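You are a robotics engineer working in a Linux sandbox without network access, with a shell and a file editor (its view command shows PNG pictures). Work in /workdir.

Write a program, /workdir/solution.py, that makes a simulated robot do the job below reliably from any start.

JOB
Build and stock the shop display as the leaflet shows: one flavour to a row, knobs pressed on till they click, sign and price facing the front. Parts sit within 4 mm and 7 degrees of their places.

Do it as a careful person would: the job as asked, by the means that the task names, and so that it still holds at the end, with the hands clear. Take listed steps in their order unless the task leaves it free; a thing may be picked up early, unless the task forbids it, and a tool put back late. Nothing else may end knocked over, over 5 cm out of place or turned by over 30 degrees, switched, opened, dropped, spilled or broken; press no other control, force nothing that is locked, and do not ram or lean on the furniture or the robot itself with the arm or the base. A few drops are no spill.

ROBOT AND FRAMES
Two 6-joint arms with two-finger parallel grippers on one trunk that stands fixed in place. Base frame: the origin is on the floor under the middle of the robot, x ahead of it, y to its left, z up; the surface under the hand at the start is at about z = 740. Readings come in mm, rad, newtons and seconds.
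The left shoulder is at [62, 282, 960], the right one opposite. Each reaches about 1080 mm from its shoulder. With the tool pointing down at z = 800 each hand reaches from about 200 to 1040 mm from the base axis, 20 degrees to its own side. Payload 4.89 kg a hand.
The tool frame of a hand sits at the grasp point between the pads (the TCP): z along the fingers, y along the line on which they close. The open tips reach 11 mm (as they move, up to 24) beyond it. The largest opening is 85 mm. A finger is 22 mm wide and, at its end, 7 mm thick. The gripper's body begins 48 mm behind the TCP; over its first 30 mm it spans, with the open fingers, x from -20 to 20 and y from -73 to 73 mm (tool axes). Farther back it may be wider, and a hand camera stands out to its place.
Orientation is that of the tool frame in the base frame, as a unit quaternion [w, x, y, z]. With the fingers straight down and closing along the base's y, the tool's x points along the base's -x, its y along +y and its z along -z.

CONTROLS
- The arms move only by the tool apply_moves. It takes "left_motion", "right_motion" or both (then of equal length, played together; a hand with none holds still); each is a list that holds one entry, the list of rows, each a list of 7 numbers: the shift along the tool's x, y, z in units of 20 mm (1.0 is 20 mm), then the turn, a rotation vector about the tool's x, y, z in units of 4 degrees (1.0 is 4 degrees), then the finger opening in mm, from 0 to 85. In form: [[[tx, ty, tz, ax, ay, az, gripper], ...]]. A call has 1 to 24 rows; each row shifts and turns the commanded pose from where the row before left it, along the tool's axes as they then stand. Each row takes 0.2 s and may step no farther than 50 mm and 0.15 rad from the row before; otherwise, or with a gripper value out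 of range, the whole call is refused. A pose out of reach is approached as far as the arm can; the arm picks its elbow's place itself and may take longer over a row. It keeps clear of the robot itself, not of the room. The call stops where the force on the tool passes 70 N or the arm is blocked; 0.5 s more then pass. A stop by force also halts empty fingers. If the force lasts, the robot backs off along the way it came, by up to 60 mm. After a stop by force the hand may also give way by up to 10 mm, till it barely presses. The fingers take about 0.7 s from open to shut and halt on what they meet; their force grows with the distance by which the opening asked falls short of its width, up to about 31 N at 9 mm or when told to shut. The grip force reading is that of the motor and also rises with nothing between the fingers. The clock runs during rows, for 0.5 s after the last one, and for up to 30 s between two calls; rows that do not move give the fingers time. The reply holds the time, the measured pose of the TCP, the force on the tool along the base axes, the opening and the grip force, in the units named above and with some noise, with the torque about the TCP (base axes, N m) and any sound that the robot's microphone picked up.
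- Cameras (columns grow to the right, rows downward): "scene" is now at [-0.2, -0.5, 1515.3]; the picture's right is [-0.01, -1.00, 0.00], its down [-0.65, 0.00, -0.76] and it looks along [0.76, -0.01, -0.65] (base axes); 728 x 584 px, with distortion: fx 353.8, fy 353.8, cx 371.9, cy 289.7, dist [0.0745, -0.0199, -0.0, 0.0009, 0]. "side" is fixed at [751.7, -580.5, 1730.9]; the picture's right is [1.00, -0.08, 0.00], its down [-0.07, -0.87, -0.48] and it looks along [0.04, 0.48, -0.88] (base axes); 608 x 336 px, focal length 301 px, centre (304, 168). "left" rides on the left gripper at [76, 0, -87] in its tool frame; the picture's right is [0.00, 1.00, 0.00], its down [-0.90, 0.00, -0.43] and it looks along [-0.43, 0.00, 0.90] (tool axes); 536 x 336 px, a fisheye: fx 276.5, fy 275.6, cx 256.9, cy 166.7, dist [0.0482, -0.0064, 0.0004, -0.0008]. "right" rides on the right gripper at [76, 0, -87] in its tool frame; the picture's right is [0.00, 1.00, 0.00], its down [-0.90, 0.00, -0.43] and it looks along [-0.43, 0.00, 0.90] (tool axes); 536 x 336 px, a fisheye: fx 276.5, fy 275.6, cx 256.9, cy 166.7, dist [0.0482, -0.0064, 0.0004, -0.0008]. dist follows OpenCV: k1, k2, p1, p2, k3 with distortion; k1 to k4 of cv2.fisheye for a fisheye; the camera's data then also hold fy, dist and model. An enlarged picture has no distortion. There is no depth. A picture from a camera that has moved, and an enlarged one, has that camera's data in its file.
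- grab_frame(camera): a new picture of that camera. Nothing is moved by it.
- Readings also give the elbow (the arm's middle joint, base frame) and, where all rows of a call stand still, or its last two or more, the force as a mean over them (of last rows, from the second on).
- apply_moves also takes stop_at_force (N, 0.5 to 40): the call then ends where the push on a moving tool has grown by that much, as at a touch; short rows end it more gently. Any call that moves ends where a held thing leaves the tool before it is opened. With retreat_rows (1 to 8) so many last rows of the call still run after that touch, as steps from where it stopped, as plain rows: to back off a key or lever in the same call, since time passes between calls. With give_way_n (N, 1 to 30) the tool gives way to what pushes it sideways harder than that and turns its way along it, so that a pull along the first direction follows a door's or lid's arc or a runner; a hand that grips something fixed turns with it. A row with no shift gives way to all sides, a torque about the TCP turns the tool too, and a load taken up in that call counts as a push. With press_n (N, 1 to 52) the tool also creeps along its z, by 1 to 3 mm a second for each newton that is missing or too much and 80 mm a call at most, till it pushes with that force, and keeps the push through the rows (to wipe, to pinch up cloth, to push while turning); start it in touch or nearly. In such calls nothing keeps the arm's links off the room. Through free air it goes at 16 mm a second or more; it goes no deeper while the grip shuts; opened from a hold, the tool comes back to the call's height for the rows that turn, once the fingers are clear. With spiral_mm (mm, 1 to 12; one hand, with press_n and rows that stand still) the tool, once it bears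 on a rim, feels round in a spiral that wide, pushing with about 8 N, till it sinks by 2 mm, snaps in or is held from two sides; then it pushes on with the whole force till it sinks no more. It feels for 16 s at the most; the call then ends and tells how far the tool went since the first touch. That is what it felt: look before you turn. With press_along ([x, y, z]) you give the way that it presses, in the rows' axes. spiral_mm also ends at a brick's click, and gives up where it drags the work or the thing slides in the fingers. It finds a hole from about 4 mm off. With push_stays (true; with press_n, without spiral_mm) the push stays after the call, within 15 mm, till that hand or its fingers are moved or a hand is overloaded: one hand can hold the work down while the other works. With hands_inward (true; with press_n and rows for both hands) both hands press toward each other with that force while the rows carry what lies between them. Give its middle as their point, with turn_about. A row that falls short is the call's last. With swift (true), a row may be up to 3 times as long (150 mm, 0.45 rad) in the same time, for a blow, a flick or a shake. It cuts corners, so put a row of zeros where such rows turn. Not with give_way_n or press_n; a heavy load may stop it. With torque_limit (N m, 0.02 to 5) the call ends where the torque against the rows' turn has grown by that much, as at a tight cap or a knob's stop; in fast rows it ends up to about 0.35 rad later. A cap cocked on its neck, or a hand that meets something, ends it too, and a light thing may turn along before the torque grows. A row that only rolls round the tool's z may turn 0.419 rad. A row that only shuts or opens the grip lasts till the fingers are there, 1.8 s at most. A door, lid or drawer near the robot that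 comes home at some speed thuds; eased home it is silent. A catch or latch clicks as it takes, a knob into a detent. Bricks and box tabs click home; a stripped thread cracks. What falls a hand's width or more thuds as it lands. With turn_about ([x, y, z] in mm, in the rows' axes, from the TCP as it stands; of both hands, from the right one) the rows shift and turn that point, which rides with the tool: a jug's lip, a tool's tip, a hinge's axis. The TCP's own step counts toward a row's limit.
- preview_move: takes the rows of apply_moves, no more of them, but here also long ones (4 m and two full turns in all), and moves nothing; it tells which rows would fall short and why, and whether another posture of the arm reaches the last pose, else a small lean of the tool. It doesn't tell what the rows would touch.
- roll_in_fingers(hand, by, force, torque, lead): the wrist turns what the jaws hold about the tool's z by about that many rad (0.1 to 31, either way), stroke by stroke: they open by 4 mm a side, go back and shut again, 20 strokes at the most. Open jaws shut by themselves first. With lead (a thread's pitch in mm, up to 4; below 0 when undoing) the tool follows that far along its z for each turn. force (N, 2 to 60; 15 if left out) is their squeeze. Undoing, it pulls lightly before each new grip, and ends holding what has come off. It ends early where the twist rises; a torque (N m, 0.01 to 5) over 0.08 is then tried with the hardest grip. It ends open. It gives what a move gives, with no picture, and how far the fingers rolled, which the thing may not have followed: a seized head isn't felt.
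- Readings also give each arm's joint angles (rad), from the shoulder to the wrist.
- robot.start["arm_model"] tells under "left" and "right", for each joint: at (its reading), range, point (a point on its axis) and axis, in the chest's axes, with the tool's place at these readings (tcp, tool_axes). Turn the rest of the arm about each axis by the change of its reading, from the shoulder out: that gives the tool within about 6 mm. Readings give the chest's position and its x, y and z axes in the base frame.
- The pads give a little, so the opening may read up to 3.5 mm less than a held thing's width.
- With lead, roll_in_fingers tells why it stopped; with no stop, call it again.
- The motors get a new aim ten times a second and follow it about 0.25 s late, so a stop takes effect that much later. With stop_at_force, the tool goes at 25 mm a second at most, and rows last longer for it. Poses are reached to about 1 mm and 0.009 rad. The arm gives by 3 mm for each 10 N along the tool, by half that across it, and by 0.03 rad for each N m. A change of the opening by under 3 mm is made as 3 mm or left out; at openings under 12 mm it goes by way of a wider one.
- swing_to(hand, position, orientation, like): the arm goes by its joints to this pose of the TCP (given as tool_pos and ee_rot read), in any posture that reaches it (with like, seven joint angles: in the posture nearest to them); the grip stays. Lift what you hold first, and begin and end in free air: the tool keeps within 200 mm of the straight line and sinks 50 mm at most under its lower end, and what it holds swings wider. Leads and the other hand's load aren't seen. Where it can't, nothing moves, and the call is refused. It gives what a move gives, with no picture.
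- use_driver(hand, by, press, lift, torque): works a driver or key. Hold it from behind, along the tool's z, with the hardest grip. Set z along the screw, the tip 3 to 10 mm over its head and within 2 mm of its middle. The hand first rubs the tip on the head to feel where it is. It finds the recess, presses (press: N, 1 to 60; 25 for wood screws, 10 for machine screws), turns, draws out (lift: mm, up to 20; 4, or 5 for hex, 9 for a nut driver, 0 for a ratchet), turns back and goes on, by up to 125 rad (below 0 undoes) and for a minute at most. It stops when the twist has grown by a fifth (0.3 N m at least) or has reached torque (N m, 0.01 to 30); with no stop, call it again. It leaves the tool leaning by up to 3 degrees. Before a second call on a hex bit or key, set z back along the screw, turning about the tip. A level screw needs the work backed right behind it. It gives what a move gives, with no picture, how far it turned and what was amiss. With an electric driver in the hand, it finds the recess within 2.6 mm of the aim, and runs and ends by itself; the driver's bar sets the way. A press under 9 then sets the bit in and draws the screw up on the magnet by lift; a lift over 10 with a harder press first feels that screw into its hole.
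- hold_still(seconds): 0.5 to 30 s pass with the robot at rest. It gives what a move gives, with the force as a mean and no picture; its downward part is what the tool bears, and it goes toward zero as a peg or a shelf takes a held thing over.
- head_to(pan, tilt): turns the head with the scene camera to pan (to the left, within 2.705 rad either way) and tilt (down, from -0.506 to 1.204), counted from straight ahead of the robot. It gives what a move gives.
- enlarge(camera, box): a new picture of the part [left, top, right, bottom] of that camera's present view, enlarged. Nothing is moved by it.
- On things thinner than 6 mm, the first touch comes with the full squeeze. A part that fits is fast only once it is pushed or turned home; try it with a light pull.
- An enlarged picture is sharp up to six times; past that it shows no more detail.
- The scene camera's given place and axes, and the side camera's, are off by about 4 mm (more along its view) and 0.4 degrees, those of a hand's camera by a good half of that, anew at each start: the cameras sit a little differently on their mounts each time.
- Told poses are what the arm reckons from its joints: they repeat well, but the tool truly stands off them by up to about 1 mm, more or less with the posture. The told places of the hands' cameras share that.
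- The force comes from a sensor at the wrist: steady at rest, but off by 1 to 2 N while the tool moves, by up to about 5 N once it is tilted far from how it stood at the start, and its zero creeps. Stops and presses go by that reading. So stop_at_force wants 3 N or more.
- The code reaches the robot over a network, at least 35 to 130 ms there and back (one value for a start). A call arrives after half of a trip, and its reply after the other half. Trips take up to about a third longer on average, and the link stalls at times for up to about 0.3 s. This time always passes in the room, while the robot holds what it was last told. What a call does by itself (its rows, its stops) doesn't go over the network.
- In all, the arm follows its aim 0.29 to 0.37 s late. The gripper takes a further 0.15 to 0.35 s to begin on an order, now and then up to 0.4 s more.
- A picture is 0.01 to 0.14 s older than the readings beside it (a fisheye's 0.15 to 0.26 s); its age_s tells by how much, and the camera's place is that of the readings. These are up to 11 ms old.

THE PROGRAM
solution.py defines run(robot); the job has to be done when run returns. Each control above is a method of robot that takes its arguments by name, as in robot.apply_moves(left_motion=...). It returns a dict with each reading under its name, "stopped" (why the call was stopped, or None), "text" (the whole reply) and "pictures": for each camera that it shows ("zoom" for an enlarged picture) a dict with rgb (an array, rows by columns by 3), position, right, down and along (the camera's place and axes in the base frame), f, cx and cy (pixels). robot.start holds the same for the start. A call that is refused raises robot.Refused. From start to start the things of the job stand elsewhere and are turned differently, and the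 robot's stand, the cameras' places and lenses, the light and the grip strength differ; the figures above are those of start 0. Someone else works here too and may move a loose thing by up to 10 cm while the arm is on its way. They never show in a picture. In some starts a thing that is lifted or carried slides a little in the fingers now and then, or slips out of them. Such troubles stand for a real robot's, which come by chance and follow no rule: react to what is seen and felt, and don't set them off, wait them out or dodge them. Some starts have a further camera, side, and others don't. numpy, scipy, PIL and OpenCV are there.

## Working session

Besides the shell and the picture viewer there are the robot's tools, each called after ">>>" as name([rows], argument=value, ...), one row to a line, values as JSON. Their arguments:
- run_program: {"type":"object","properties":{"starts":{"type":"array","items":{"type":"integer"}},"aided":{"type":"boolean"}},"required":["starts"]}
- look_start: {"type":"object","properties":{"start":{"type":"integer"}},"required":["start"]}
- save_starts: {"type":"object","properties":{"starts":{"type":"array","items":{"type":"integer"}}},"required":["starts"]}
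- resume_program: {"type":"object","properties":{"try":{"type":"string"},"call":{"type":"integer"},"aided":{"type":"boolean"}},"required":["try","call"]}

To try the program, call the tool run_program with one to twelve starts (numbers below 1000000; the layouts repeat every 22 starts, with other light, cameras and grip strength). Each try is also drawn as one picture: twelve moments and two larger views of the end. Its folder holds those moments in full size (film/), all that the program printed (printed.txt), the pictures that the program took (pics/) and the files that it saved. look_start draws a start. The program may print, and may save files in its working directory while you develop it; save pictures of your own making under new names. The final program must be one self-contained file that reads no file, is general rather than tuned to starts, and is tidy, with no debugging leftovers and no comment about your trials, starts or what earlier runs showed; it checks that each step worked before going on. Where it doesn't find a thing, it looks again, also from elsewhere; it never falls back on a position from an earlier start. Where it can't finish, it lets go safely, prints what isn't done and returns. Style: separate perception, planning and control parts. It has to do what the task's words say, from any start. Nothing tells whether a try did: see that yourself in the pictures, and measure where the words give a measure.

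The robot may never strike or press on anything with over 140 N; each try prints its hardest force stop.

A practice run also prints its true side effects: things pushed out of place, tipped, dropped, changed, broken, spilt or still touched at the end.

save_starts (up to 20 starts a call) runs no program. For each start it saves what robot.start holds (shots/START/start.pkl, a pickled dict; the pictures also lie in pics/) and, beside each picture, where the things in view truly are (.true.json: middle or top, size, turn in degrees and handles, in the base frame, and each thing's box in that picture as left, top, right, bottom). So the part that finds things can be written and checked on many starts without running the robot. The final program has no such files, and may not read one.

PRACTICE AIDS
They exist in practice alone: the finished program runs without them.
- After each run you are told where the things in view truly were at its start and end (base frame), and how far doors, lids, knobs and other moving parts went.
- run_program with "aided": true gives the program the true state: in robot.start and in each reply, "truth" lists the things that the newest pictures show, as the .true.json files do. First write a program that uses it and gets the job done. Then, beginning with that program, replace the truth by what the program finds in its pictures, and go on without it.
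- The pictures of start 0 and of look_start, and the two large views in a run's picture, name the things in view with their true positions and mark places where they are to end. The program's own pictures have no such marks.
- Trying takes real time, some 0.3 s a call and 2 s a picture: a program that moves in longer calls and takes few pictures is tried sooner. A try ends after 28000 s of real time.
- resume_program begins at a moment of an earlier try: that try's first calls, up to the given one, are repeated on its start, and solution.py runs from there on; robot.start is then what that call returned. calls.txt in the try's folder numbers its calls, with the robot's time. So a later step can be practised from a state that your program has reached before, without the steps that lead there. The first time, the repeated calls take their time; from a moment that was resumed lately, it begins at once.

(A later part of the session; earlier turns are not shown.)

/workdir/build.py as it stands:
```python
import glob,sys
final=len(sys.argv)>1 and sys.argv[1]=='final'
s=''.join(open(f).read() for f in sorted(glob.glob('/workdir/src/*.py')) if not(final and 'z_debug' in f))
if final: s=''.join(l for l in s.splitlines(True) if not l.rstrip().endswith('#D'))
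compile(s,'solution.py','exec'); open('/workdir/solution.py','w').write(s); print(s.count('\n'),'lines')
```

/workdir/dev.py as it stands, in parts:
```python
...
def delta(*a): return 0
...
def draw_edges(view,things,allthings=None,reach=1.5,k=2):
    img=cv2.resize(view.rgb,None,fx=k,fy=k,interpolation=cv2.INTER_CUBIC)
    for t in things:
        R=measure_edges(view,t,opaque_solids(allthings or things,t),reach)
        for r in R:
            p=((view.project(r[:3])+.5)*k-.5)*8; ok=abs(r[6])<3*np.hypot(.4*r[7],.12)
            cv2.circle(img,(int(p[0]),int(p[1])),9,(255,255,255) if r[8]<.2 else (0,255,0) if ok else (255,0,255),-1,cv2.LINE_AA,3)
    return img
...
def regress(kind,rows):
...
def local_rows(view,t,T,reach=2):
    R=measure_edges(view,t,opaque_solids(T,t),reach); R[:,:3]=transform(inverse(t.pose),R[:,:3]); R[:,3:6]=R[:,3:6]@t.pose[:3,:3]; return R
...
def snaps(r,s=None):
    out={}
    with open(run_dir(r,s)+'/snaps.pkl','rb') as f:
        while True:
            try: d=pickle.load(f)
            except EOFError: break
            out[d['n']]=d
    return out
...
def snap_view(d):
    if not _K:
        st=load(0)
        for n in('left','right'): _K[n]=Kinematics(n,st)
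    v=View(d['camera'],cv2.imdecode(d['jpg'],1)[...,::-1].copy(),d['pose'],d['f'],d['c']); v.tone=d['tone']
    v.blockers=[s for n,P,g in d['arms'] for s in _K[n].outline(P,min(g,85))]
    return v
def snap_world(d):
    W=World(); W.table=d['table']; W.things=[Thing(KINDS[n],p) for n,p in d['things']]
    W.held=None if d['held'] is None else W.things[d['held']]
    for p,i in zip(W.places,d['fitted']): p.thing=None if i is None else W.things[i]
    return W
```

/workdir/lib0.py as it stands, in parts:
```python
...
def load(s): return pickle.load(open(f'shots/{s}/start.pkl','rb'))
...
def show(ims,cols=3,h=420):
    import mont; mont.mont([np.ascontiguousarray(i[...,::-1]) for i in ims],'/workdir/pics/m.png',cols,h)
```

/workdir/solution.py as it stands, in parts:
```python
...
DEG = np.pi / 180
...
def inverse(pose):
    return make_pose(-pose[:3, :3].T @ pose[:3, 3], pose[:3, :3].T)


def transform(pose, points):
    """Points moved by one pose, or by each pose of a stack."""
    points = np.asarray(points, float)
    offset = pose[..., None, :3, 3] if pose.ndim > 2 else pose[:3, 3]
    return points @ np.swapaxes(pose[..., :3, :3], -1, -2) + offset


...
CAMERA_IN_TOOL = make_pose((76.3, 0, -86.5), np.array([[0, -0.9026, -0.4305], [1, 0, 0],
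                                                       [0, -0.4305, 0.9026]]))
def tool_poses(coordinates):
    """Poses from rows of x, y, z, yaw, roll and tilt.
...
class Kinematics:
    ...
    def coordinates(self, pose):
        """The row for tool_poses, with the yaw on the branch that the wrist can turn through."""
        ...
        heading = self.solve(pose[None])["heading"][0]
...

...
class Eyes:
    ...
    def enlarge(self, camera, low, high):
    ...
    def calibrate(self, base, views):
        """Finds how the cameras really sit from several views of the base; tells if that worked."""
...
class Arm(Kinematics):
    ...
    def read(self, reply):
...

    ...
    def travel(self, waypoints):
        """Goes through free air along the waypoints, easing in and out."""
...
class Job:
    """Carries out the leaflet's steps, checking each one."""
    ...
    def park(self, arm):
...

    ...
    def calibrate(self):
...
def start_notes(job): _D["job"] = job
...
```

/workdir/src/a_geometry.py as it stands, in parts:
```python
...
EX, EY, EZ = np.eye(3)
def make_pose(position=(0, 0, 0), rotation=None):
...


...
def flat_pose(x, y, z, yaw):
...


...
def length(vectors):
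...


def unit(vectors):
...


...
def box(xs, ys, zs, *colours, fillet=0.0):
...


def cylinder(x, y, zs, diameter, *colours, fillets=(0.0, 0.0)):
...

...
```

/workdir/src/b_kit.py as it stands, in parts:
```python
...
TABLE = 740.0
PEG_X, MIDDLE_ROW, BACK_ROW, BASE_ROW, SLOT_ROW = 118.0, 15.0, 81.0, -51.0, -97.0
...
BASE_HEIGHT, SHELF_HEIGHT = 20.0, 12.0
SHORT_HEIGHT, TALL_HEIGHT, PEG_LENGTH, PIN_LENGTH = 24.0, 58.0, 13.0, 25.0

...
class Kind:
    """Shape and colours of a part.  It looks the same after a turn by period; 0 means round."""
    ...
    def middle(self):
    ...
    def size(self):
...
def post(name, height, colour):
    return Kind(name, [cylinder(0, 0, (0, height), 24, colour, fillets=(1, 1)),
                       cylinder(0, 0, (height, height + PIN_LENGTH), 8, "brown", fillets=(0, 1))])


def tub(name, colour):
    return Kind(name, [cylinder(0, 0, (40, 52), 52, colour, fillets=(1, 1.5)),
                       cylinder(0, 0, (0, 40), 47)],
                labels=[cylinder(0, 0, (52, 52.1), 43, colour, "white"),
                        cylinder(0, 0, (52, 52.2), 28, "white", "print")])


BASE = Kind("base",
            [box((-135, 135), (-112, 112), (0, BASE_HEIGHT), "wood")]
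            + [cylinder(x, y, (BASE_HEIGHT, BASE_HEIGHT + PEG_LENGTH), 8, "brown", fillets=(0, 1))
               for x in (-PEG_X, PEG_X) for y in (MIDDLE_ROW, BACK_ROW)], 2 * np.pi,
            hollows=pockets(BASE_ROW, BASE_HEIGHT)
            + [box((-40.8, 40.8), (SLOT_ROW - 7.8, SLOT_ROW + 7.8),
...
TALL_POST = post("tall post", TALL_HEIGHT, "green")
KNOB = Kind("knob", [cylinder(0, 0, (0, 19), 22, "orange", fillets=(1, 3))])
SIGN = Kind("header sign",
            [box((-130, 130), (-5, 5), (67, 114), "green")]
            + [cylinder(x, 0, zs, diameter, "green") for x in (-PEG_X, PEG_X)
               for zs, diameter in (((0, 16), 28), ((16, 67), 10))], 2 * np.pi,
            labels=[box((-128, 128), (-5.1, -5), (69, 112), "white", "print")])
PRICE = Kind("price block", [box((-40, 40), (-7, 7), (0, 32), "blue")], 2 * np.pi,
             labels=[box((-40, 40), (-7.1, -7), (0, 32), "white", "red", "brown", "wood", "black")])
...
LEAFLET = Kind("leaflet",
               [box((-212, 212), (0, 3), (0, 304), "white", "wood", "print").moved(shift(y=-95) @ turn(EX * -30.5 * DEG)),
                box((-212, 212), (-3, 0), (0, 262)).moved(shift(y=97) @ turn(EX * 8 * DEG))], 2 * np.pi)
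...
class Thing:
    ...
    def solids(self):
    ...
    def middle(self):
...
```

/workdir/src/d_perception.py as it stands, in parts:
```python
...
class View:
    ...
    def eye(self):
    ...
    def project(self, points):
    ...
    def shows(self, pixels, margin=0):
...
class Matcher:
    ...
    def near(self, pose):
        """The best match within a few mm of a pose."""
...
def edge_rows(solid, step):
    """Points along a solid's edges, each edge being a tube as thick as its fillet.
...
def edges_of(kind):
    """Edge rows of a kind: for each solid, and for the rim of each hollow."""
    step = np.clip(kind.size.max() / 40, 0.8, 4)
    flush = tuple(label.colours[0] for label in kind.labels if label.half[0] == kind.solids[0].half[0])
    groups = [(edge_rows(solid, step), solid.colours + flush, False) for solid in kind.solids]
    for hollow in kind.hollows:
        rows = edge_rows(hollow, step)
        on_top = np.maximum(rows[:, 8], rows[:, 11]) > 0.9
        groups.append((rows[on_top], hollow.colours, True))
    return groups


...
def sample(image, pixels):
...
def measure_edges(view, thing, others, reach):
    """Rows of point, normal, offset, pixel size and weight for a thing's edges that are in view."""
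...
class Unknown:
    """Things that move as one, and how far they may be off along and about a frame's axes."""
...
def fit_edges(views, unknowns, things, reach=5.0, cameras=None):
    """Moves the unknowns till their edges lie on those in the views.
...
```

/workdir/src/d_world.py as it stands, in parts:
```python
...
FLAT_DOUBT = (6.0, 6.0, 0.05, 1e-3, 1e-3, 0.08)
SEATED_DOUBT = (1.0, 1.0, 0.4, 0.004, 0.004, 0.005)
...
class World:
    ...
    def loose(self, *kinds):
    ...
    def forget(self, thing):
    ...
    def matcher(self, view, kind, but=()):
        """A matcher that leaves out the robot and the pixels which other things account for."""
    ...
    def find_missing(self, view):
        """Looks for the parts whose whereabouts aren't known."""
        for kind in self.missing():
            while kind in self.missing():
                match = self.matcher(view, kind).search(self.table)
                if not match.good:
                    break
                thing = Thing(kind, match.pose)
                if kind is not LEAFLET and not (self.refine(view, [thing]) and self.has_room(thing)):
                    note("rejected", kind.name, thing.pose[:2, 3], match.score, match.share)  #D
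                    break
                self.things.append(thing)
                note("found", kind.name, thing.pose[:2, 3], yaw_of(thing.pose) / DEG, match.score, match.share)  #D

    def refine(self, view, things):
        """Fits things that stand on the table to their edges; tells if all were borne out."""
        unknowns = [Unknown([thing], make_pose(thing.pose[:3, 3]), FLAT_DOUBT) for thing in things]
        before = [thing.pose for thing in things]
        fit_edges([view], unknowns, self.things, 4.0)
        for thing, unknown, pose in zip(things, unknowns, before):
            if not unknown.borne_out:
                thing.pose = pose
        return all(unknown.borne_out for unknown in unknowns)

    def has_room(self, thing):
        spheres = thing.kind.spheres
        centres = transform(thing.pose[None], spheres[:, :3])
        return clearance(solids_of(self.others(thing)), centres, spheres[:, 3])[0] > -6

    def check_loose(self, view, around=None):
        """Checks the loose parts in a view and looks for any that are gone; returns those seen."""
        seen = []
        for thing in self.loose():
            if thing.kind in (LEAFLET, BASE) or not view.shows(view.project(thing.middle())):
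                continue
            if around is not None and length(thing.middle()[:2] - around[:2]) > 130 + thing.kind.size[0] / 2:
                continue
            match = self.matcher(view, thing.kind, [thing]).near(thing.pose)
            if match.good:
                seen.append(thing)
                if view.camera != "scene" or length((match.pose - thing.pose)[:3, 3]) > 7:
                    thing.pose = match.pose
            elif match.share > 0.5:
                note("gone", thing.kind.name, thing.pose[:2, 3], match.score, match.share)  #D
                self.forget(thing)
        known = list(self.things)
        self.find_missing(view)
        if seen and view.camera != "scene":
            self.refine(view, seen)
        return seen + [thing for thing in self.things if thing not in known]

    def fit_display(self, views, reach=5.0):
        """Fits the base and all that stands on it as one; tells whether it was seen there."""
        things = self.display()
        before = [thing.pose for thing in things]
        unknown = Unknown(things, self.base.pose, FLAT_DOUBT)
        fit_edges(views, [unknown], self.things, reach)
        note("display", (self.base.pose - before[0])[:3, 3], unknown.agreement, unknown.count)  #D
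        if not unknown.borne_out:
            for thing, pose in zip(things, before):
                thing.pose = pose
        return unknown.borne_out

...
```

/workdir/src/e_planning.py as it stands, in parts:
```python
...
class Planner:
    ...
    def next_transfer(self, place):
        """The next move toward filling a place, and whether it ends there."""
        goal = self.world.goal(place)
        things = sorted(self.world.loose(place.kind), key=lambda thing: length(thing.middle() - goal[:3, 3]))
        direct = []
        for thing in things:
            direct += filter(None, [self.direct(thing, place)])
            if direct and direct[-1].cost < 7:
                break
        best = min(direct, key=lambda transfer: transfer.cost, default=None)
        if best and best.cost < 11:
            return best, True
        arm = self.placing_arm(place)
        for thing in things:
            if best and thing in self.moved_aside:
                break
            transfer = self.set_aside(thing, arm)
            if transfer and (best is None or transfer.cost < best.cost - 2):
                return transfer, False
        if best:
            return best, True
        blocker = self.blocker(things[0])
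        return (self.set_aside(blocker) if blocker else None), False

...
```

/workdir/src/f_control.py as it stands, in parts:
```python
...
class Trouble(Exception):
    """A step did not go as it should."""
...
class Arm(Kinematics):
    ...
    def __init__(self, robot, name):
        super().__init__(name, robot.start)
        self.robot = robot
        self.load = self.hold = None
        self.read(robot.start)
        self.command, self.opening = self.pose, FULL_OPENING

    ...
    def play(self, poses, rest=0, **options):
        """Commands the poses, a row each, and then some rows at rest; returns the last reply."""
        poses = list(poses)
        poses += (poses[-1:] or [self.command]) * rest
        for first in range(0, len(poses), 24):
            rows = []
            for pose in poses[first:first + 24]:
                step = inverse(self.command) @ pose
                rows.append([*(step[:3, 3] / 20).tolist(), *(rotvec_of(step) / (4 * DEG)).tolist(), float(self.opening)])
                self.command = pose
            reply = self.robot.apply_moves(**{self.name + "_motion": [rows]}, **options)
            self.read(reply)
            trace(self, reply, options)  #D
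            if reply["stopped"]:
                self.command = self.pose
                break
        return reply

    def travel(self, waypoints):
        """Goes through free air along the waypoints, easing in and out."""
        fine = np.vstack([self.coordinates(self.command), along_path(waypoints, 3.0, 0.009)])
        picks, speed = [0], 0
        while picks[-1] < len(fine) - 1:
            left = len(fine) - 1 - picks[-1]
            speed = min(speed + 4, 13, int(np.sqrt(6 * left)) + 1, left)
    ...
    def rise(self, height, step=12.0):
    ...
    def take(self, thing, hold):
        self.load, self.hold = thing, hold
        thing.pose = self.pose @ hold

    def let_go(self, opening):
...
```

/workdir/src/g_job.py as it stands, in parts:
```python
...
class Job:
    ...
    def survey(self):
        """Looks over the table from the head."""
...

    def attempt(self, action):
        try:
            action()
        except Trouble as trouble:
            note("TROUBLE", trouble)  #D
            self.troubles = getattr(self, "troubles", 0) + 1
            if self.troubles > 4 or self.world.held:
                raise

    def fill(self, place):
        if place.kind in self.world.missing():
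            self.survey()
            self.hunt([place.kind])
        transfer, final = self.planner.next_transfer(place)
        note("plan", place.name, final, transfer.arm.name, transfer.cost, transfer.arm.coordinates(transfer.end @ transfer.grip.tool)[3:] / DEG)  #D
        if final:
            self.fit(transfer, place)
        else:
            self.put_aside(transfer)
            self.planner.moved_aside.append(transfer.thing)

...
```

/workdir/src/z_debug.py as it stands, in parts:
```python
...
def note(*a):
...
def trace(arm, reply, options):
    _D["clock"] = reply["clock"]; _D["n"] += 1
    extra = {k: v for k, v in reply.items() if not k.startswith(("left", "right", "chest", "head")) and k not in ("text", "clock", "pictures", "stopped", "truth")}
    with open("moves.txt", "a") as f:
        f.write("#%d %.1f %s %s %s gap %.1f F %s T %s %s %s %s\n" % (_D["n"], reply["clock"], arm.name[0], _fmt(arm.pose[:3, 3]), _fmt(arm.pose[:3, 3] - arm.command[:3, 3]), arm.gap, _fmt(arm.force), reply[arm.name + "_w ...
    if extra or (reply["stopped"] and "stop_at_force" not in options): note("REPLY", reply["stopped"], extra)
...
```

View /workdir/pics/m.png

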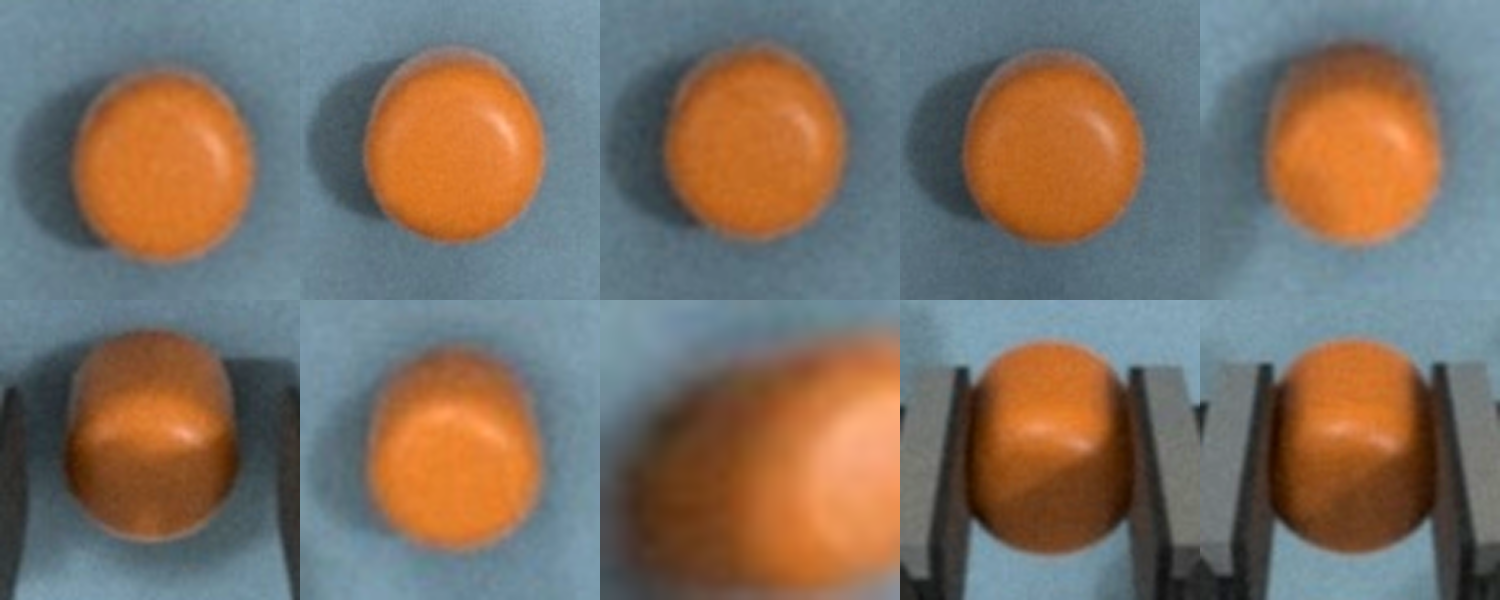

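```bash
cd /workdir; cat > /tmp/t.py <<'E'
from dev import *
S=snaps(10,0)
for ns,ref,c in (((38,42,52,56,36),52,(684,-144)),((86,90,67,56,42),90,(638,-148))):
  V=[snap_view(S[n]) for n in ns]; W=snap_world(S[ref])
  for h,f in itertools.product((15,16,17,18,19),(2,3,4,5)):
    K=Kind('k',[cylinder(0,0,(0,h),22,'orange',fillets=(1,f))]); t=Thing(K,flat_pose(*c,TABLE,0)); u=Unknown([t],t.pose,FLAT_DOUBT)
    fit_edges(V,[u],[t],4); fit_edges(V,[u],[t],2); R=np.vstack([measure_edges(v,t,[],1.5) for v in V]); R=R[R[:,8]>.2]
    print(h,f,'%.2f %.2f'%(u.agreement,np.mean(np.minimum(np.abs(R[:,6]),1))),t.pose[:2,3].round(1),end=' | ' if f<5 else '\n')
    if (h,f)==(18,4): 
        ims=[]; regress(K,[local_rows(v,t,[t]) for v in V])
        for v in V:
            e=draw_edges(v,[t],[t],1.5,6); p=(v.project(t.middle())*6).astype(int); r=int(6*18*v.focal/length(t.middle()-v.eye)); ims.append(np.clip(e[max(p[1]-r,0):p[1]+r,max(p[0]-r,0):p[0]+r]*1.4,0,255).astype(np.uint8))
        globals().setdefault('ALL',[]).extend(ims)
show(ALL,5,300)
E
python3 /tmp/t.py
```

```text
15 2 0.61 0.50 [ 685. -143.] | 15 3 0.57 0.53 [ 685.6 -143. ] | 15 4 0.59 0.48 [ 686.3 -142.8] | 15 5 0.59 0.47 [ 686.9 -142.8]
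16 2 0.63 0.41 [ 684.3 -143.1] | 16 3 0.60 0.47 [ 684.8 -143. ] | 16 4 0.58 0.53 [ 685.4 -143. ] | 16 5 0.58 0.50 [ 686.1 -143. ]
17 2 0.63 0.35 [ 683.8 -143.2] | 17 3 0.63 0.39 [ 684.2 -143.1] | 17 4 0.60 0.45 [ 684.6 -143.1] | 17 5 0.60 0.50 [ 685.1 -143.1]
18 2 0.60 0.37 [ 683.2 -143.3] | 18 3 0.62 0.34 [ 683.6 -143.2] | 18 4 0.61 0.36 [ 684.  -143.2] | k 0 [0. 0.] 364 dx -0.31 dy -0.14 dr -0.35 top 1.12 bot 0.95 mad 0.21
18 5 0.63 0.41 [ 684.4 -143.2]
19 2 0.52 0.45 [ 682.6 -143.4] | 19 3 0.60 0.39 [ 683.1 -143.4] | 19 4 0.61 0.34 [ 683.5 -143.3] | 19 5 0.62 0.34 [ 683.8 -143.3]
15 2 0.72 0.37 [ 638.6 -147.8] | 15 3 0.71 0.38 [ 638.8 -147.8] | 15 4 0.69 0.36 [ 639.  -147.7] | 15 5 0.70 0.38 [ 639.2 -147.6]
16 2 0.70 0.35 [ 638.2 -148. ] | 16 3 0.72 0.36 [ 638.6 -147.8] | 16 4 0.72 0.37 [ 638.8 -147.8] | 16 5 0.69 0.37 [ 639.  -147.7]
17 2 0.65 0.33 [ 637.8 -148.1] | 17 3 0.66 0.34 [ 638.2 -148. ] | 17 4 0.73 0.36 [ 638.5 -147.8] | 17 5 0.74 0.36 [ 638.9 -147.8]
18 2 0.61 0.32 [ 637.4 -148.3] | 18 3 0.64 0.31 [ 637.7 -148.1] | 18 4 0.65 0.33 [ 638.  -148.1] | k 0 [0. 0.] 329 dx 0.30 dy 0.21 dr -0.20 top -0.33 bot 1.73 mad 0.23
18 5 0.72 0.34 [ 638.4 -147.9]
19 2 0.57 0.38 [ 637.  -148.4] | 19 3 0.59 0.31 [ 637.3 -148.3] | 19 4 0.64 0.29 [ 637.6 -148.2] | 19 5 0.64 0.32 [ 637.9 -148.1]Traceback (most recent call last):
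  File "/tmp/t.py", line 14, in <module>
    show(ALL,5,300)
    ~~~~^^^^^^^^^^^
  File "/workdir/lib0.py", line 30, in show
    import mont; mont.mont([np.ascontiguousarray(i[...,::-1]) for i in ims],'/workdir/pics/m.png',cols,h)
                 ~~~~~~~~~^^^^^^^^^^^^^^^^^^^^^^^^^^^^^^^^^^^^^^^^^^^^^^^^^^^^^^^^^^^^^^^^^^^^^^^^^^^^^^^
  File "/workdir/mont.py", line 4, in mont
    ims=[cv2.resize(i,(int(i.shape[1]*h/i.shape[0]),h),interpolation=cv2.INTER_AREA) for i in ims]
         ~~~~~~~~~~^^^^^^^^^^^^^^^^^^^^^^^^^^^^^^^^^^^^^^^^^^^^^^^^^^^^^^^^^^^^^^^^^
cv2.error: OpenCV(4.12.0) /io/opencv/modules/imgproc/src/resize.cpp:4208: error: (-215:Assertion failed) !ssize.empty() in function 'resize'
```

View /workdir/pics/m.png

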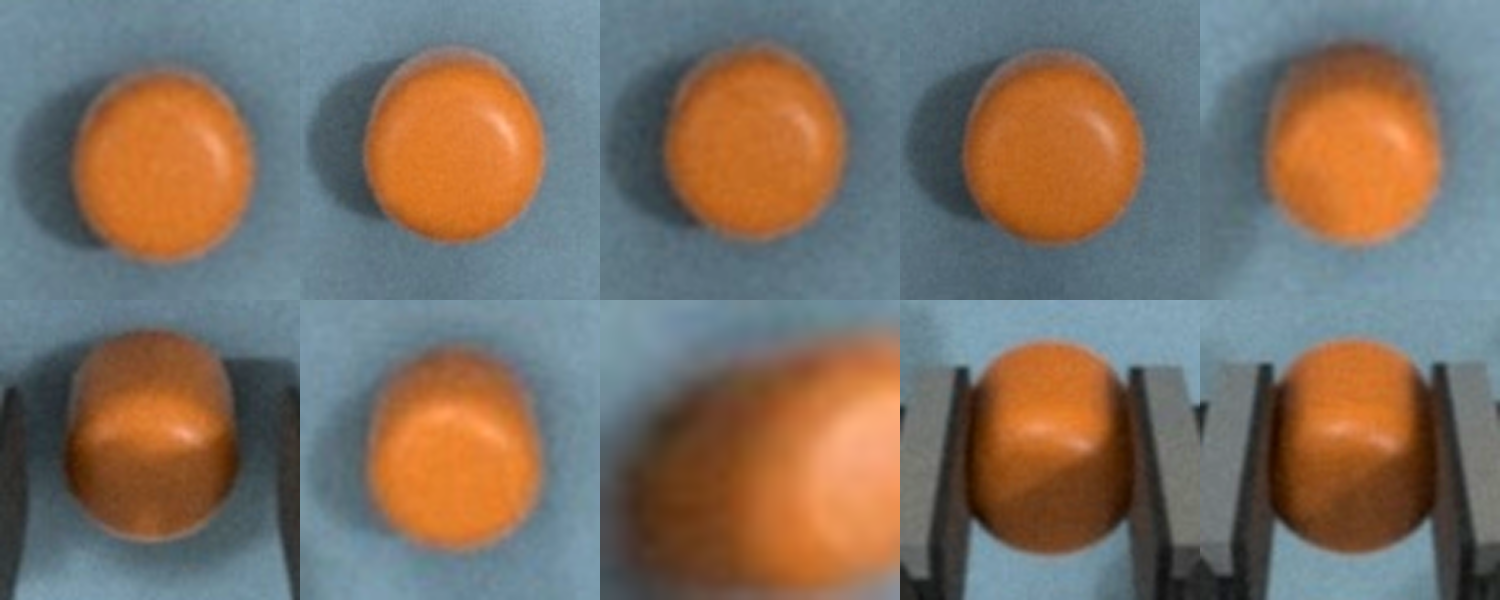

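```bash
cd /workdir; cat > mkexp.py <<'E'
# mkexp.py FILE : solution.py = src + FILE (which defines run)
import sys,subprocess
subprocess.run(['python3','build.py'],stdout=subprocess.DEVNULL)
open('solution.py','a').write('\n\n'+open(sys.argv[1]).read())
E
cat > exp/side.py <<'E'
def run(robot):
    job=Job(robot); start_notes(job); job.calibrate()
    L,R=job.arms
    for a in job.arms: job.park(a)
    def shot(arm,p,half):
        lens=job.eyes.lenses[arm.name]; cam=arm.pose@CAMERA_IN_TOOL; q=transform(inverse(cam),p); r=length(q[:2]); th=np.arctan2(r,q[2])
        px=q[:2]/r*th*(1+.048*th*th)*lens['f']+(lens['cx'],lens['cy']); h=max(half*lens['f']/q[2],22)
        job.eyes.enlarge(arm.name,px-h,px+h)
    for arm,y,L2 in ((R,-170,[((638,-148,750),22),((684,-143,750),22),((669,-16,756),50),((745,-180,766),30)]),(R,-280,[((609,-262,764),32)]),(R,-420,[((869,-440,781),50),((891,-366,781),50),((943,-493,797),70),((950,-257,797),70)]),(L,275,[((613,275,766),40)])):
        c=arm.coordinates(arm.command); t=tool_poses([0,0,0,0,0,65*DEG]); t[:3,3]=np.array([450,y,768])-(t@CAMERA_IN_TOOL)[:3,3]; g=arm.coordinates(t)
        up=g.copy(); up[2]=900; up[0]-=20
        arm.travel([c,up,g] if c[2]>850 else [c,np.r_[c[:2],850,c[3:]],np.r_[g[:2],850,g[3:]],g])
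        for p,h in L2: shot(arm,np.array(p,float),h)
E
python3 mkexp.py exp/side.py
```

```text
(no output)
```

>>> run_program(starts=[0])

```text
start 0: the program ran to its end; ended at 80 s after 35 calls; force stops 0; side effects: none; picture: runs/011_start0/film.png
truly, at the start (base frame, mm): display base middle [860.0, -65.0, 756.0], turned -93.0 degrees; short post middle [609.0, -262.0, 764.0], turned -99.0 degrees; short post middle [1018.0, -171.0, 764.0], turned -148.0 degrees; display shelf middle [680.0, -355.0, 746.0], turned -89.0 degrees; tall post middle [869.0, -440.0, 781.0], turned 147.0 degrees; tall post middle [891.0, -366.0, 781.0], turned -108.0 degrees; display shelf middle [776.0, -361.0, 746.0], turned -86.0 degrees; header sign middle [947.0, -375.0, 797.0], turned -92.0 degrees; price block middle [669.0, -16.0, 756.0], turned 70.0 degrees; spiral cracker tub middle [888.0, 437.0, 766.0], turned 31.0 degrees; spiral cracker tub middle [613.0, 275.0, 766.0], turned 61.0 degrees; spiral cracker tub middle [831.0, 184.0, 766.0], turned 97.0 degrees; macaroni tub middle [792.0, 319.0, 766.0], turned -37.0 degrees; macaroni tub middle [713.0, 450.0, 766.0], turned 62.0 degrees; macaroni tub middle [970.0, 218.0, 766.0], turned -119.0 degrees; cheese stick tub middle [959.0, 129.0, 766.0], turned 70.0 degrees
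truly, at the end (base frame, mm): display base middle [860.0, -65.0, 756.0], turned -93.0 degrees; short post middle [609.0, -262.0, 764.0], turned -99.0 degrees; short post middle [1018.0, -171.0, 764.0], turned -148.0 degrees; display shelf middle [680.0, -355.0, 746.0], turned -89.0 degrees; tall post middle [869.0, -440.0, 781.0], turned 147.0 degrees; tall post middle [891.0, -366.0, 781.0], turned -108.0 degrees; display shelf middle [776.0, -361.0, 746.0], turned -86.0 degrees; header sign middle [947.0, -375.0, 797.0], turned -92.0 degrees; price block middle [669.0, -16.0, 756.0], turned 70.0 degrees; spiral cracker tub middle [888.0, 437.0, 766.0], turned 31.0 degrees; spiral cracker tub middle [613.0, 275.0, 766.0], turned 61.0 degrees; spiral cracker tub middle [831.0, 184.0, 766.0], turned 97.0 degrees; macaroni tub middle [792.0, 319.0, 766.0], turned -37.0 degrees; macaroni tub middle [713.0, 450.0, 766.0], turned 62.0 degrees; macaroni tub middle [970.0, 218.0, 766.0], turned -119.0 degrees; cheese stick tub middle [959.0, 129.0, 766.0], turned 70.0 degrees
```

```bash
cd /workdir; cat > /tmp/t.py <<'E'
from dev import *
S=snaps(11,0); ns=sorted(S)[-10:]; ims=[]
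# ortho-rectify each picture onto the vertical plane through the thing; grid every 2 mm
P=[((637.8,-148.1),16,0,26),((683.8,-143.2),16,0,26),None,None,((609,-262),26,0,52),((869,-440),43,0,86),None,None,None,((613,275),30,0,60)]
for n,p in zip(ns,P):
    v=snap_view(S[n])
    if p is None: ims.append(v.rgb); continue
    c,hw,z0,z1=p; d=unit(np.r_[np.array(c)-v.eye[:2],0]); side=np.cross(d,EZ); N=480; k=2*hw/N
    u,w=np.meshgrid((np.arange(N)-N/2)*k,z1-np.arange(N)*k); pts=np.r_[c,TABLE]+u[...,None]*side+w[...,None]*EZ
    im=np.clip(sample(v.rgb,v.project(pts))*1.4,0,255).astype(np.uint8)
    for z in range(0,int(z1),2):
        y=int((z1-z)/k); cv2.line(im,(0,y),(25 if z%10==0 else 10,y),(255,255,0),1)
        if z%10==0: cv2.line(im,(0,y),(N,y),(255,255,255),1); cv2.putText(im,str(z),(28,y-2),0,.5,(255,255,0),1)
    for x in range(-hw//2*2,hw,2): cv2.line(im,(int(N/2+x/k),0),(int(N/2+x/k),25 if x%10==0 else 10),(255,255,0),1)
    ims.append(im)
show([ims[i] for i in (0,1,4,5,9,7)],3,480)
E
python3 /tmp/t.py
```

```text
(no output)
```

View /workdir/pics/m.png

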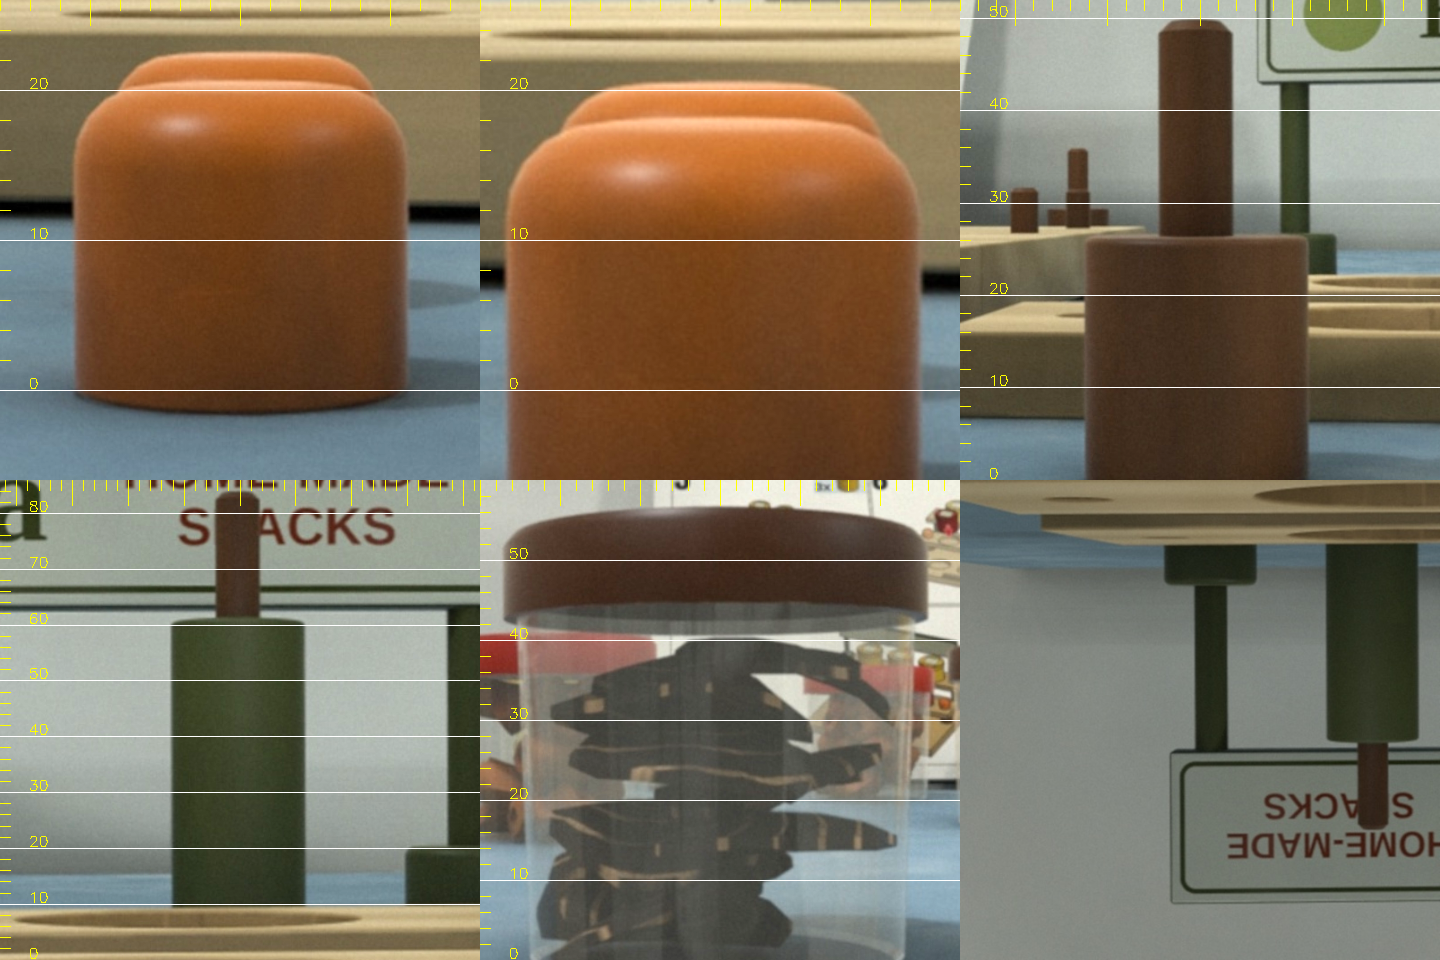

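```bash
cd /workdir; cat > /tmp/t.py <<'E'
from dev import *
S=snaps(11,0); ns=sorted(S)[-10:]; ims=[]
W=snap_world(S[ns[-1]]); sg=W.loose(SIGN)[0] if W.loose(SIGN) else None; b=W.base
f1,f2=sorted(transform(sg.pose,[[-118,0,0],[118,0,0]]),key=lambda p:p[1]); print(f1,f2)
pg=sorted(transform(b.pose,[[118,15,0],[-118,15,0]]),key=lambda p:p[1])[0]; print(pg)
P=[(7,f1[:2],40,0,80),(7,f1[:2],30,60,120),(8,f2[:2],40,0,80),(3,pg[:2],20,0,40),(4,pg[:2],20,0,40),(2,(669,-16),45,-20,70)]
for i,c,hw,z0,z1 in P:
    v=snap_view(S[ns[i]])
    d=unit(np.r_[np.array(c)-v.eye[:2],0]); side=np.cross(d,EZ); N=480; k=2*hw/N
    u,w=np.meshgrid((np.arange(N)-N/2)*k,z1-np.arange(N)*k); pts=np.r_[c,TABLE]+u[...,None]*side+w[...,None]*EZ
    im=np.clip(sample(v.rgb,v.project(pts))*1.4,0,255).astype(np.uint8)
    for z in range(z0,int(z1),2):
        y=int((z1-z)/k); cv2.line(im,(0,y),(25 if z%10==0 else 10,y),(255,255,0),1)
        if z%10==0: cv2.line(im,(0,y),(N,y),(255,255,255),1); cv2.putText(im,str(z),(28,y-2),0,.5,(255,255,0),1)
    for x in range(-hw//2*2,hw,2): cv2.line(im,(int(N/2+x/k),0),(int(N/2+x/k),25 if x%10==0 else 10),(255,255,0),1)
    ims.append(im)
show(ims,3,480)
E
python3 /tmp/t.py
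```

```text
[ 944.57366009 -492.53575598  740.01597686] [ 953.50825973 -256.7049441   739.98290468]
[ 870.46109848 -183.1795718   740.09326743]
```

View /workdir/pics/m.png

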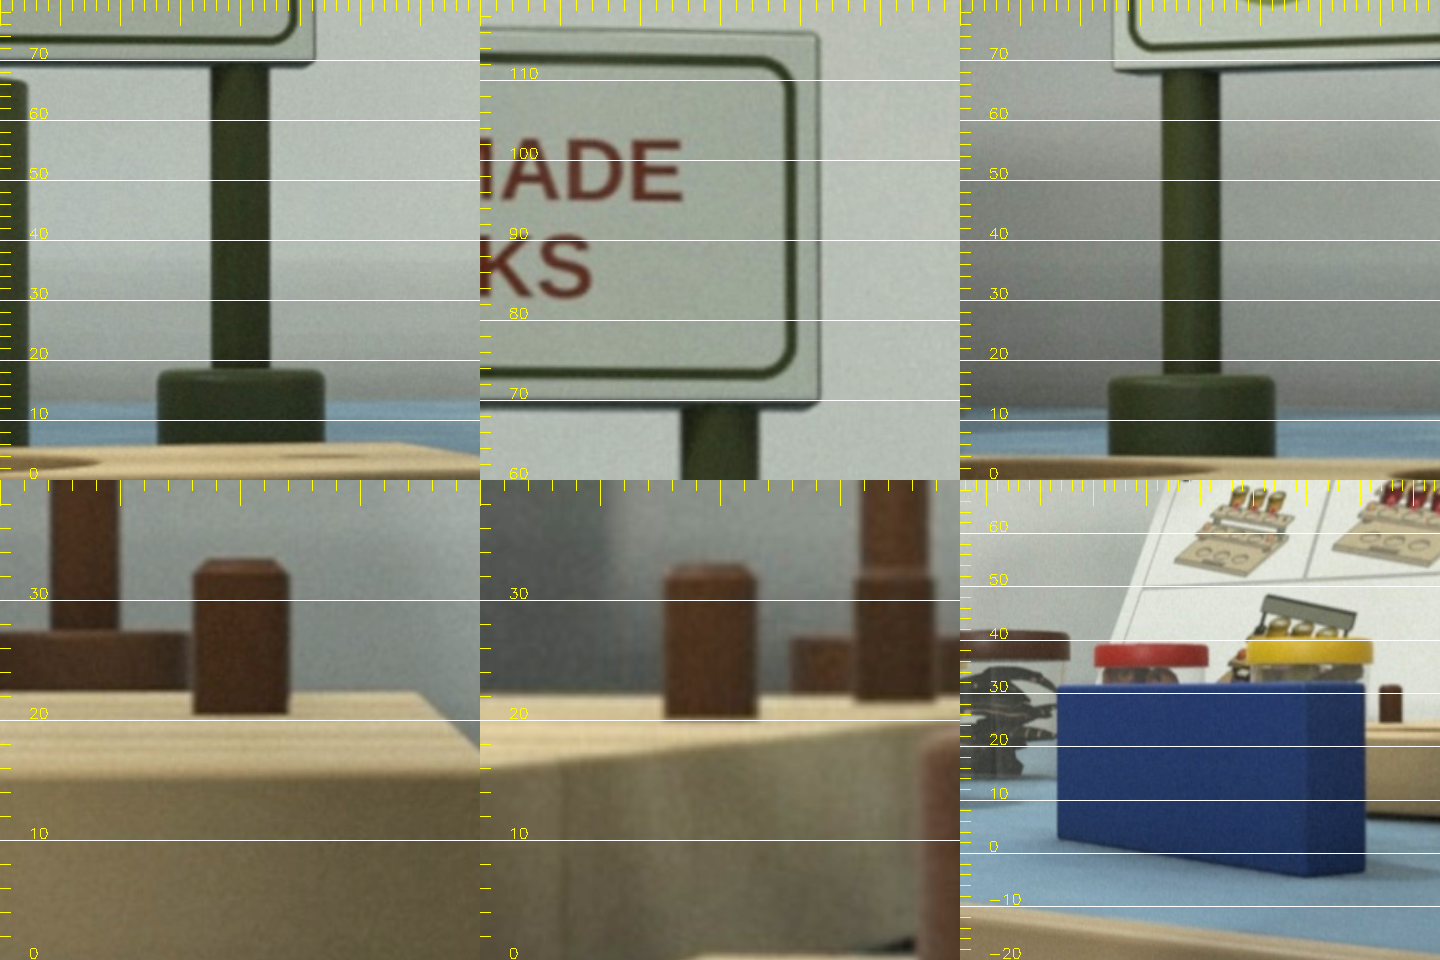

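```bash
cd /workdir; python3 - <<'E'
p='src/b_kit.py'; s=open(p).read()
s=s.replace('= 24.0, 58.0, 13.0, 25.0','= 26.0, 60.0, 13.0, 23.0')
s=s.replace('24, colour, fillets=(1, 1))','24, colour, fillets=(0.5, 0.5))').replace('8, "brown", fillets=(0, 1))','8, "brown", fillets=(0, 1.5))')
s=s.replace('cylinder(0, 0, (40, 52), 52, colour, fillets=(1, 1.5))','cylinder(0, 0, (42, 52), 52, colour, fillets=(0, 1.5))').replace('cylinder(0, 0, (0, 40), 47)','cylinder(0, 0, (0, 42), 47)')
s=s.replace('(0, 19), 22, "orange", fillets=(1, 3))','(0, 20), 22, "orange", fillets=(0.3, 5))')
old=s[s.index('SIGN = Kind'):s.index('PRICE = Kind')]
s=s.replace(old,'''SIGN = Kind("header sign",
            [box((-130, 130), (-5, 5), (68, 114), "green")]
            + [cylinder(x, 0, (0, 17), 28, "green", fillets=(0.5, 1)) for x in (-PEG_X, PEG_X)]
            + [cylinder(x, 0, (17, 68), 10, "green") for x in (-PEG_X, PEG_X)], 2 * np.pi,
            labels=[box((-130, 130), (-5.1, -5), (68, 114), "white", "print", "brown", "black")])
''')
open(p,'w').write(s)

p='src/d_perception.py'; s=open(p).read()
s=s.replace('''    groups = [(edge_rows(solid, step), solid.colours + flush, False) for solid in kind.solids]
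''','''    groups = [(edge_rows(solid, step), solid.colours + flush * (solid is kind.solids[0]), False)
              for solid in kind.solids]
''')
open(p,'w').write(s)

p='src/d_world.py'; s=open(p).read()
old=s[s.index('    def refine('):s.index('    def has_room')]
s=s.replace(old,'''    def refine(self, view, thing, start):
        """Fits a thing to its edges, from a pose and at that height; tells if they bore it out."""
        before, thing.pose = thing.pose, start
        unknown = Unknown([thing], make_pose(start[:3, 3]), FLAT_DOUBT)
        fit_edges([view], [unknown], self.things, 4.0)
        if not unknown.borne_out:
            thing.pose = before
        return unknown.borne_out

''')
s=s.replace('self.refine(view, [thing]) and','self.refine(view, thing, match.pose) and')
old=s[s.index('    def check_loose('):s.index('    def fit_display')]
s=s.replace(old,'''    def check_loose(self, view, around=None):
        """Checks the loose parts in a view and looks for any that are gone; returns those seen."""
        seen = []
        for thing in self.loose():
            if thing.kind in (LEAFLET, BASE) or not view.shows(view.project(thing.middle())):
                continue
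            if around is not None and length(thing.middle()[:2] - around[:2]) > 110 + thing.kind.size[0] / 2:
                continue
            match = self.matcher(view, thing.kind, [thing]).near(thing.pose)
            if match.good:
                seen.append(thing)
                if around is not None or length((match.pose - thing.pose)[:3, 3]) > 7:
                    self.refine(view, thing, match.pose) or self.refine(view, thing, thing.pose)
            elif match.share > 0.5 and not self.refine(view, thing, thing.pose):
                note("gone", thing.kind.name, thing.pose[:2, 3], match.score, match.share)  #D
                self.forget(thing)
        known = list(self.things)
        self.find_missing(view)
        return seen + [thing for thing in self.things if thing not in known]

''')
open(p,'w').write(s)

p='src/f_control.py'; s=open(p).read()
s=s.replace('''        self.load = self.hold = None
        self.read(robot.start)''','''        self.load = self.hold = self.load_width = None
        self.read(robot.start)''')
s=s.replace('''            if reply["stopped"]:
                self.command = self.pose
                break
        return reply
''','''            if reply["stopped"]:
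                self.command = self.pose
            if self.load and not self.holds():
                raise Trouble(f"the {self.load.kind.name} slipped in the fingers")
            if reply["stopped"]:
                break
        return reply

    def holds(self):
        return abs(self.gap - self.load_width) < 4
''')
s=s.replace('''        self.load, self.hold = thing, hold
''','''        self.load, self.hold, self.load_width = thing, hold, self.gap
''')
open(p,'w').write(s)

p='src/z_debug.py'; s=open(p).read()
s=s.replace('''"right", "chest", "head"))''','''"right", "chest", "head", "stopped"))''').replace('reply["stopped"] or "", extra','(reply["stopped"] or "")[:75], extra')
open(p,'w').write(s)

p='src/g_job.py'; s=open(p).read()
old=s[s.index('    def attempt('):s.index('    def fill(')]
s=s.replace(old,'''    def attempt(self, action):
        try:
            action()
        except Trouble as trouble:
            note("TROUBLE", trouble)  #D
            self.troubles = getattr(self, "troubles", 0) + 1
            for arm in self.arms:
                if arm.load and arm.gap < 3:
                    self.world.forget(arm.load)
                    self.world.held = None
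                    arm.let_go(40)
                    arm.rise(30)
                    self.survey()
            if self.troubles > 6 or self.world.held:
                raise

''')
open(p,'w').write(s)
E
python3 build.py
```

```text
1992 lines
```

>>> run_program(starts=[0])

```text
start 0: the program crashed; ended at 194 s after 96 calls; force stops 0; side effects: show tall1 is still touched; picture: runs/012_start0/film.png
truly, at the start (base frame, mm): display base middle [860.0, -65.0, 756.0], turned -93.0 degrees; short post middle [609.0, -262.0, 764.0], turned -99.0 degrees; short post middle [1018.0, -171.0, 764.0], turned -148.0 degrees; display shelf middle [680.0, -355.0, 746.0], turned -89.0 degrees; tall post middle [869.0, -440.0, 781.0], turned 147.0 degrees; tall post middle [891.0, -366.0, 781.0], turned -108.0 degrees; display shelf middle [776.0, -361.0, 746.0], turned -86.0 degrees; header sign middle [947.0, -375.0, 797.0], turned -92.0 degrees; price block middle [669.0, -16.0, 756.0], turned 70.0 degrees; spiral cracker tub middle [888.0, 437.0, 766.0], turned 31.0 degrees; spiral cracker tub middle [613.0, 275.0, 766.0], turned 61.0 degrees; spiral cracker tub middle [831.0, 184.0, 766.0], turned 97.0 degrees; macaroni tub middle [792.0, 319.0, 766.0], turned -37.0 degrees; macaroni tub middle [713.0, 450.0, 766.0], turned 62.0 degrees; macaroni tub middle [970.0, 218.0, 766.0], turned -119.0 degrees; cheese stick tub middle [959.0, 129.0, 766.0], turned 70.0 degrees
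truly, at the end (base frame, mm): display base middle [761.0, -65.0, 756.0], turned -92.0 degrees; short post middle [609.0, -262.0, 764.0], turned -99.0 degrees; short post middle [1018.0, -171.0, 764.0], turned -148.0 degrees; display shelf middle [680.0, -355.0, 746.0], turned -89.0 degrees; tall post middle [869.0, -440.0, 781.0], turned 147.0 degrees; tall post middle [846.0, 50.0, 866.0], turned -69.0 degrees; display shelf middle [776.0, -361.0, 746.0], turned -86.0 degrees; header sign middle [947.0, -375.0, 797.0], turned -92.0 degrees; price block middle [852.0, -290.0, 756.0], turned 88.0 degrees; spiral cracker tub middle [888.0, 437.0, 766.0], turned 31.0 degrees; spiral cracker tub middle [613.0, 275.0, 766.0], turned 61.0 degrees; spiral cracker tub middle [831.0, 184.0, 766.0], turned 97.0 degrees; macaroni tub middle [792.0, 319.0, 766.0], turned -37.0 degrees; macaroni tub middle [713.0, 450.0, 766.0], turned 62.0 degrees; macaroni tub middle [970.0, 218.0, 766.0], turned -119.0 degrees; cheese stick tub middle [959.0, 129.0, 766.0], turned 70.0 degrees
Traceback (most recent call last):
  File "solution.py", line 1961, in run
    job.work()
    ~~~~~~~~^^
  File "solution.py", line 1953, in work
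    self.attempt(lambda: self.fill(place))
    ~~~~~~~~~~~~^^^^^^^^^^^^^^^^^^^^^^^^^^
  File "solution.py", line 1921, in attempt
    action()
    ~~~~~~^^
  File "solution.py", line 1953, in <lambda>
    self.attempt(lambda: self.fill(place))
                         ~~~~~~~~~^^^^^^^
  File "solution.py", line 1942, in fill
    self.fit(transfer, place)
    ~~~~~~~~^^^^^^^^^^^^^^^^^
  File "solution.py", line 1863, in fit
    self.insert(arm, place, twist)
    ~~~~~~~~~~~^^^^^^^^^^^^^^^^^^^
  File "solution.py", line 1839, in insert
    self.align(arm, place, twist, hover + 1)
    ~~~~~~~~~~^^^^^^^^^^^^^^^^^^^^^^^^^^^^^^
  File "solution.py", line 1823, in align
    world.fit_seated(views, [support.thing for support in place.supports])
    ~~~~~~~~~~~~~~~~^^^^^^^^^^^^^^^^^^^^^^^^^^^^^^^^^^^^^^^^^^^^^^^^^^^^^^
  File "solution.py", line 1161, in fit_seated
    fit_edges(views, [Unknown([thing], thing.pose, SEATED_DOUBT) for thing in things], self.things, 1.8)
    ~~~~~~~~~^^^^^^^^^^^^^^^^^^^^^^^^^^^^^^^^^^^^^^^^^^^^^^^^^^^^^^^^^^^^^^^^^^^^^^^^^^^^^^^^^^^^^^^^^^^
  File "solution.py", line 931, in fit_edges
    step = robust_step(np.vstack(blocks), doubts, total)
                       ~~~~~~~~~^^^^^^^^
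ValueError: need at least one array to concatenate
```

```bash
cd /workdir; sed -n '/calibration/,$p' runs/012_start0/log.txt | grep -v "found\|pic" | cut -c1-160 | tail -40; python3 - <<'E'
p='src/d_world.py'; s=open(p).read()
s=s.replace('''        fit_edges(views, [Unknown([thing], thing.pose, SEATED_DOUBT) for thing in things], self.things, 1.8)
''','''        for thing in things:
            before, unknown = thing.pose, Unknown([thing], thing.pose, SEATED_DOUBT)
            fit_edges(views, [unknown], self.things, 1.8)
            note("  seat", thing.kind.name, unknown.agreement, unknown.count, delta(before, before, thing.pose))  #D
            if not unknown.borne_out:
                thing.pose = before
''')
open(p,'w').write(s)
E
python3 build.py
```

```text
49 calibration 0.98
49 base goal [760.2 -64.5] -92.30
70 settle 1 [-0.3 -0.0 -0.1]
71 gripped price block 14.00 [-0.1 -0.3 -0.1]
77   fit price block 0.79 95 [-0.5 0.5 1.7 0.1 0.1 -0.3]
77   fit price block 0.99 95 [-1.0 0.6 5.9 0.2 -0.9 -0.3]
100 settle 1 [0.1 -0.4 0.3]
102 gripped knob 21.60 [0.1 0.5 0.3]
108   fit knob 0.79 63 [-1.5 -0.1 0.9 -0.0 -0.3 -0.0]
108   fit knob 0.78 63 [-1.5 -0.1 1.2 -0.2 -2.3 -0.0]
131 settle 1 [0.1 0.4 0.1]
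132 gripped knob 21.20 [0.2 -0.2 0.1]
139   fit knob 0.68 62 [-1.2 -0.3 0.6 0.0 -0.3 0.0]
139   fit knob 0.66 61 [-0.9 -0.3 0.7 0.1 -3.0 0.0]
139   fit knob 0.69 62 [-1.5 -0.3 1.3 0.1 -1.0 0.0]
139   fit knob 0.67 60 [-0.5 -0.3 0.3 0.1 -3.7 -0.0]
139   fit knob 0.71 63 [-1.0 -0.3 4.1 -0.3 -12.7 -0.0]
155 display [0.3 -0.0 -0.0] 0.88 299
161 display [-0.2 0.1 -0.0] 0.94 234
164 settle 1 [0.1 0.2 0.4]
165 gripped base 20.90 [-0.2 -0.4 0.5]
174 display [0.2 0.1 0.0] 0.93 298
174 plan left tall post True right 1.24 [28.1 0.0 8.0]
186 settle 1 [-0.4 0.2 -0.1]
188 gripped tall post 23.80 [-0.6 -0.0 -0.1]
194 display [0.2 -0.6 -0.0] 1.00 119
1997 lines
```

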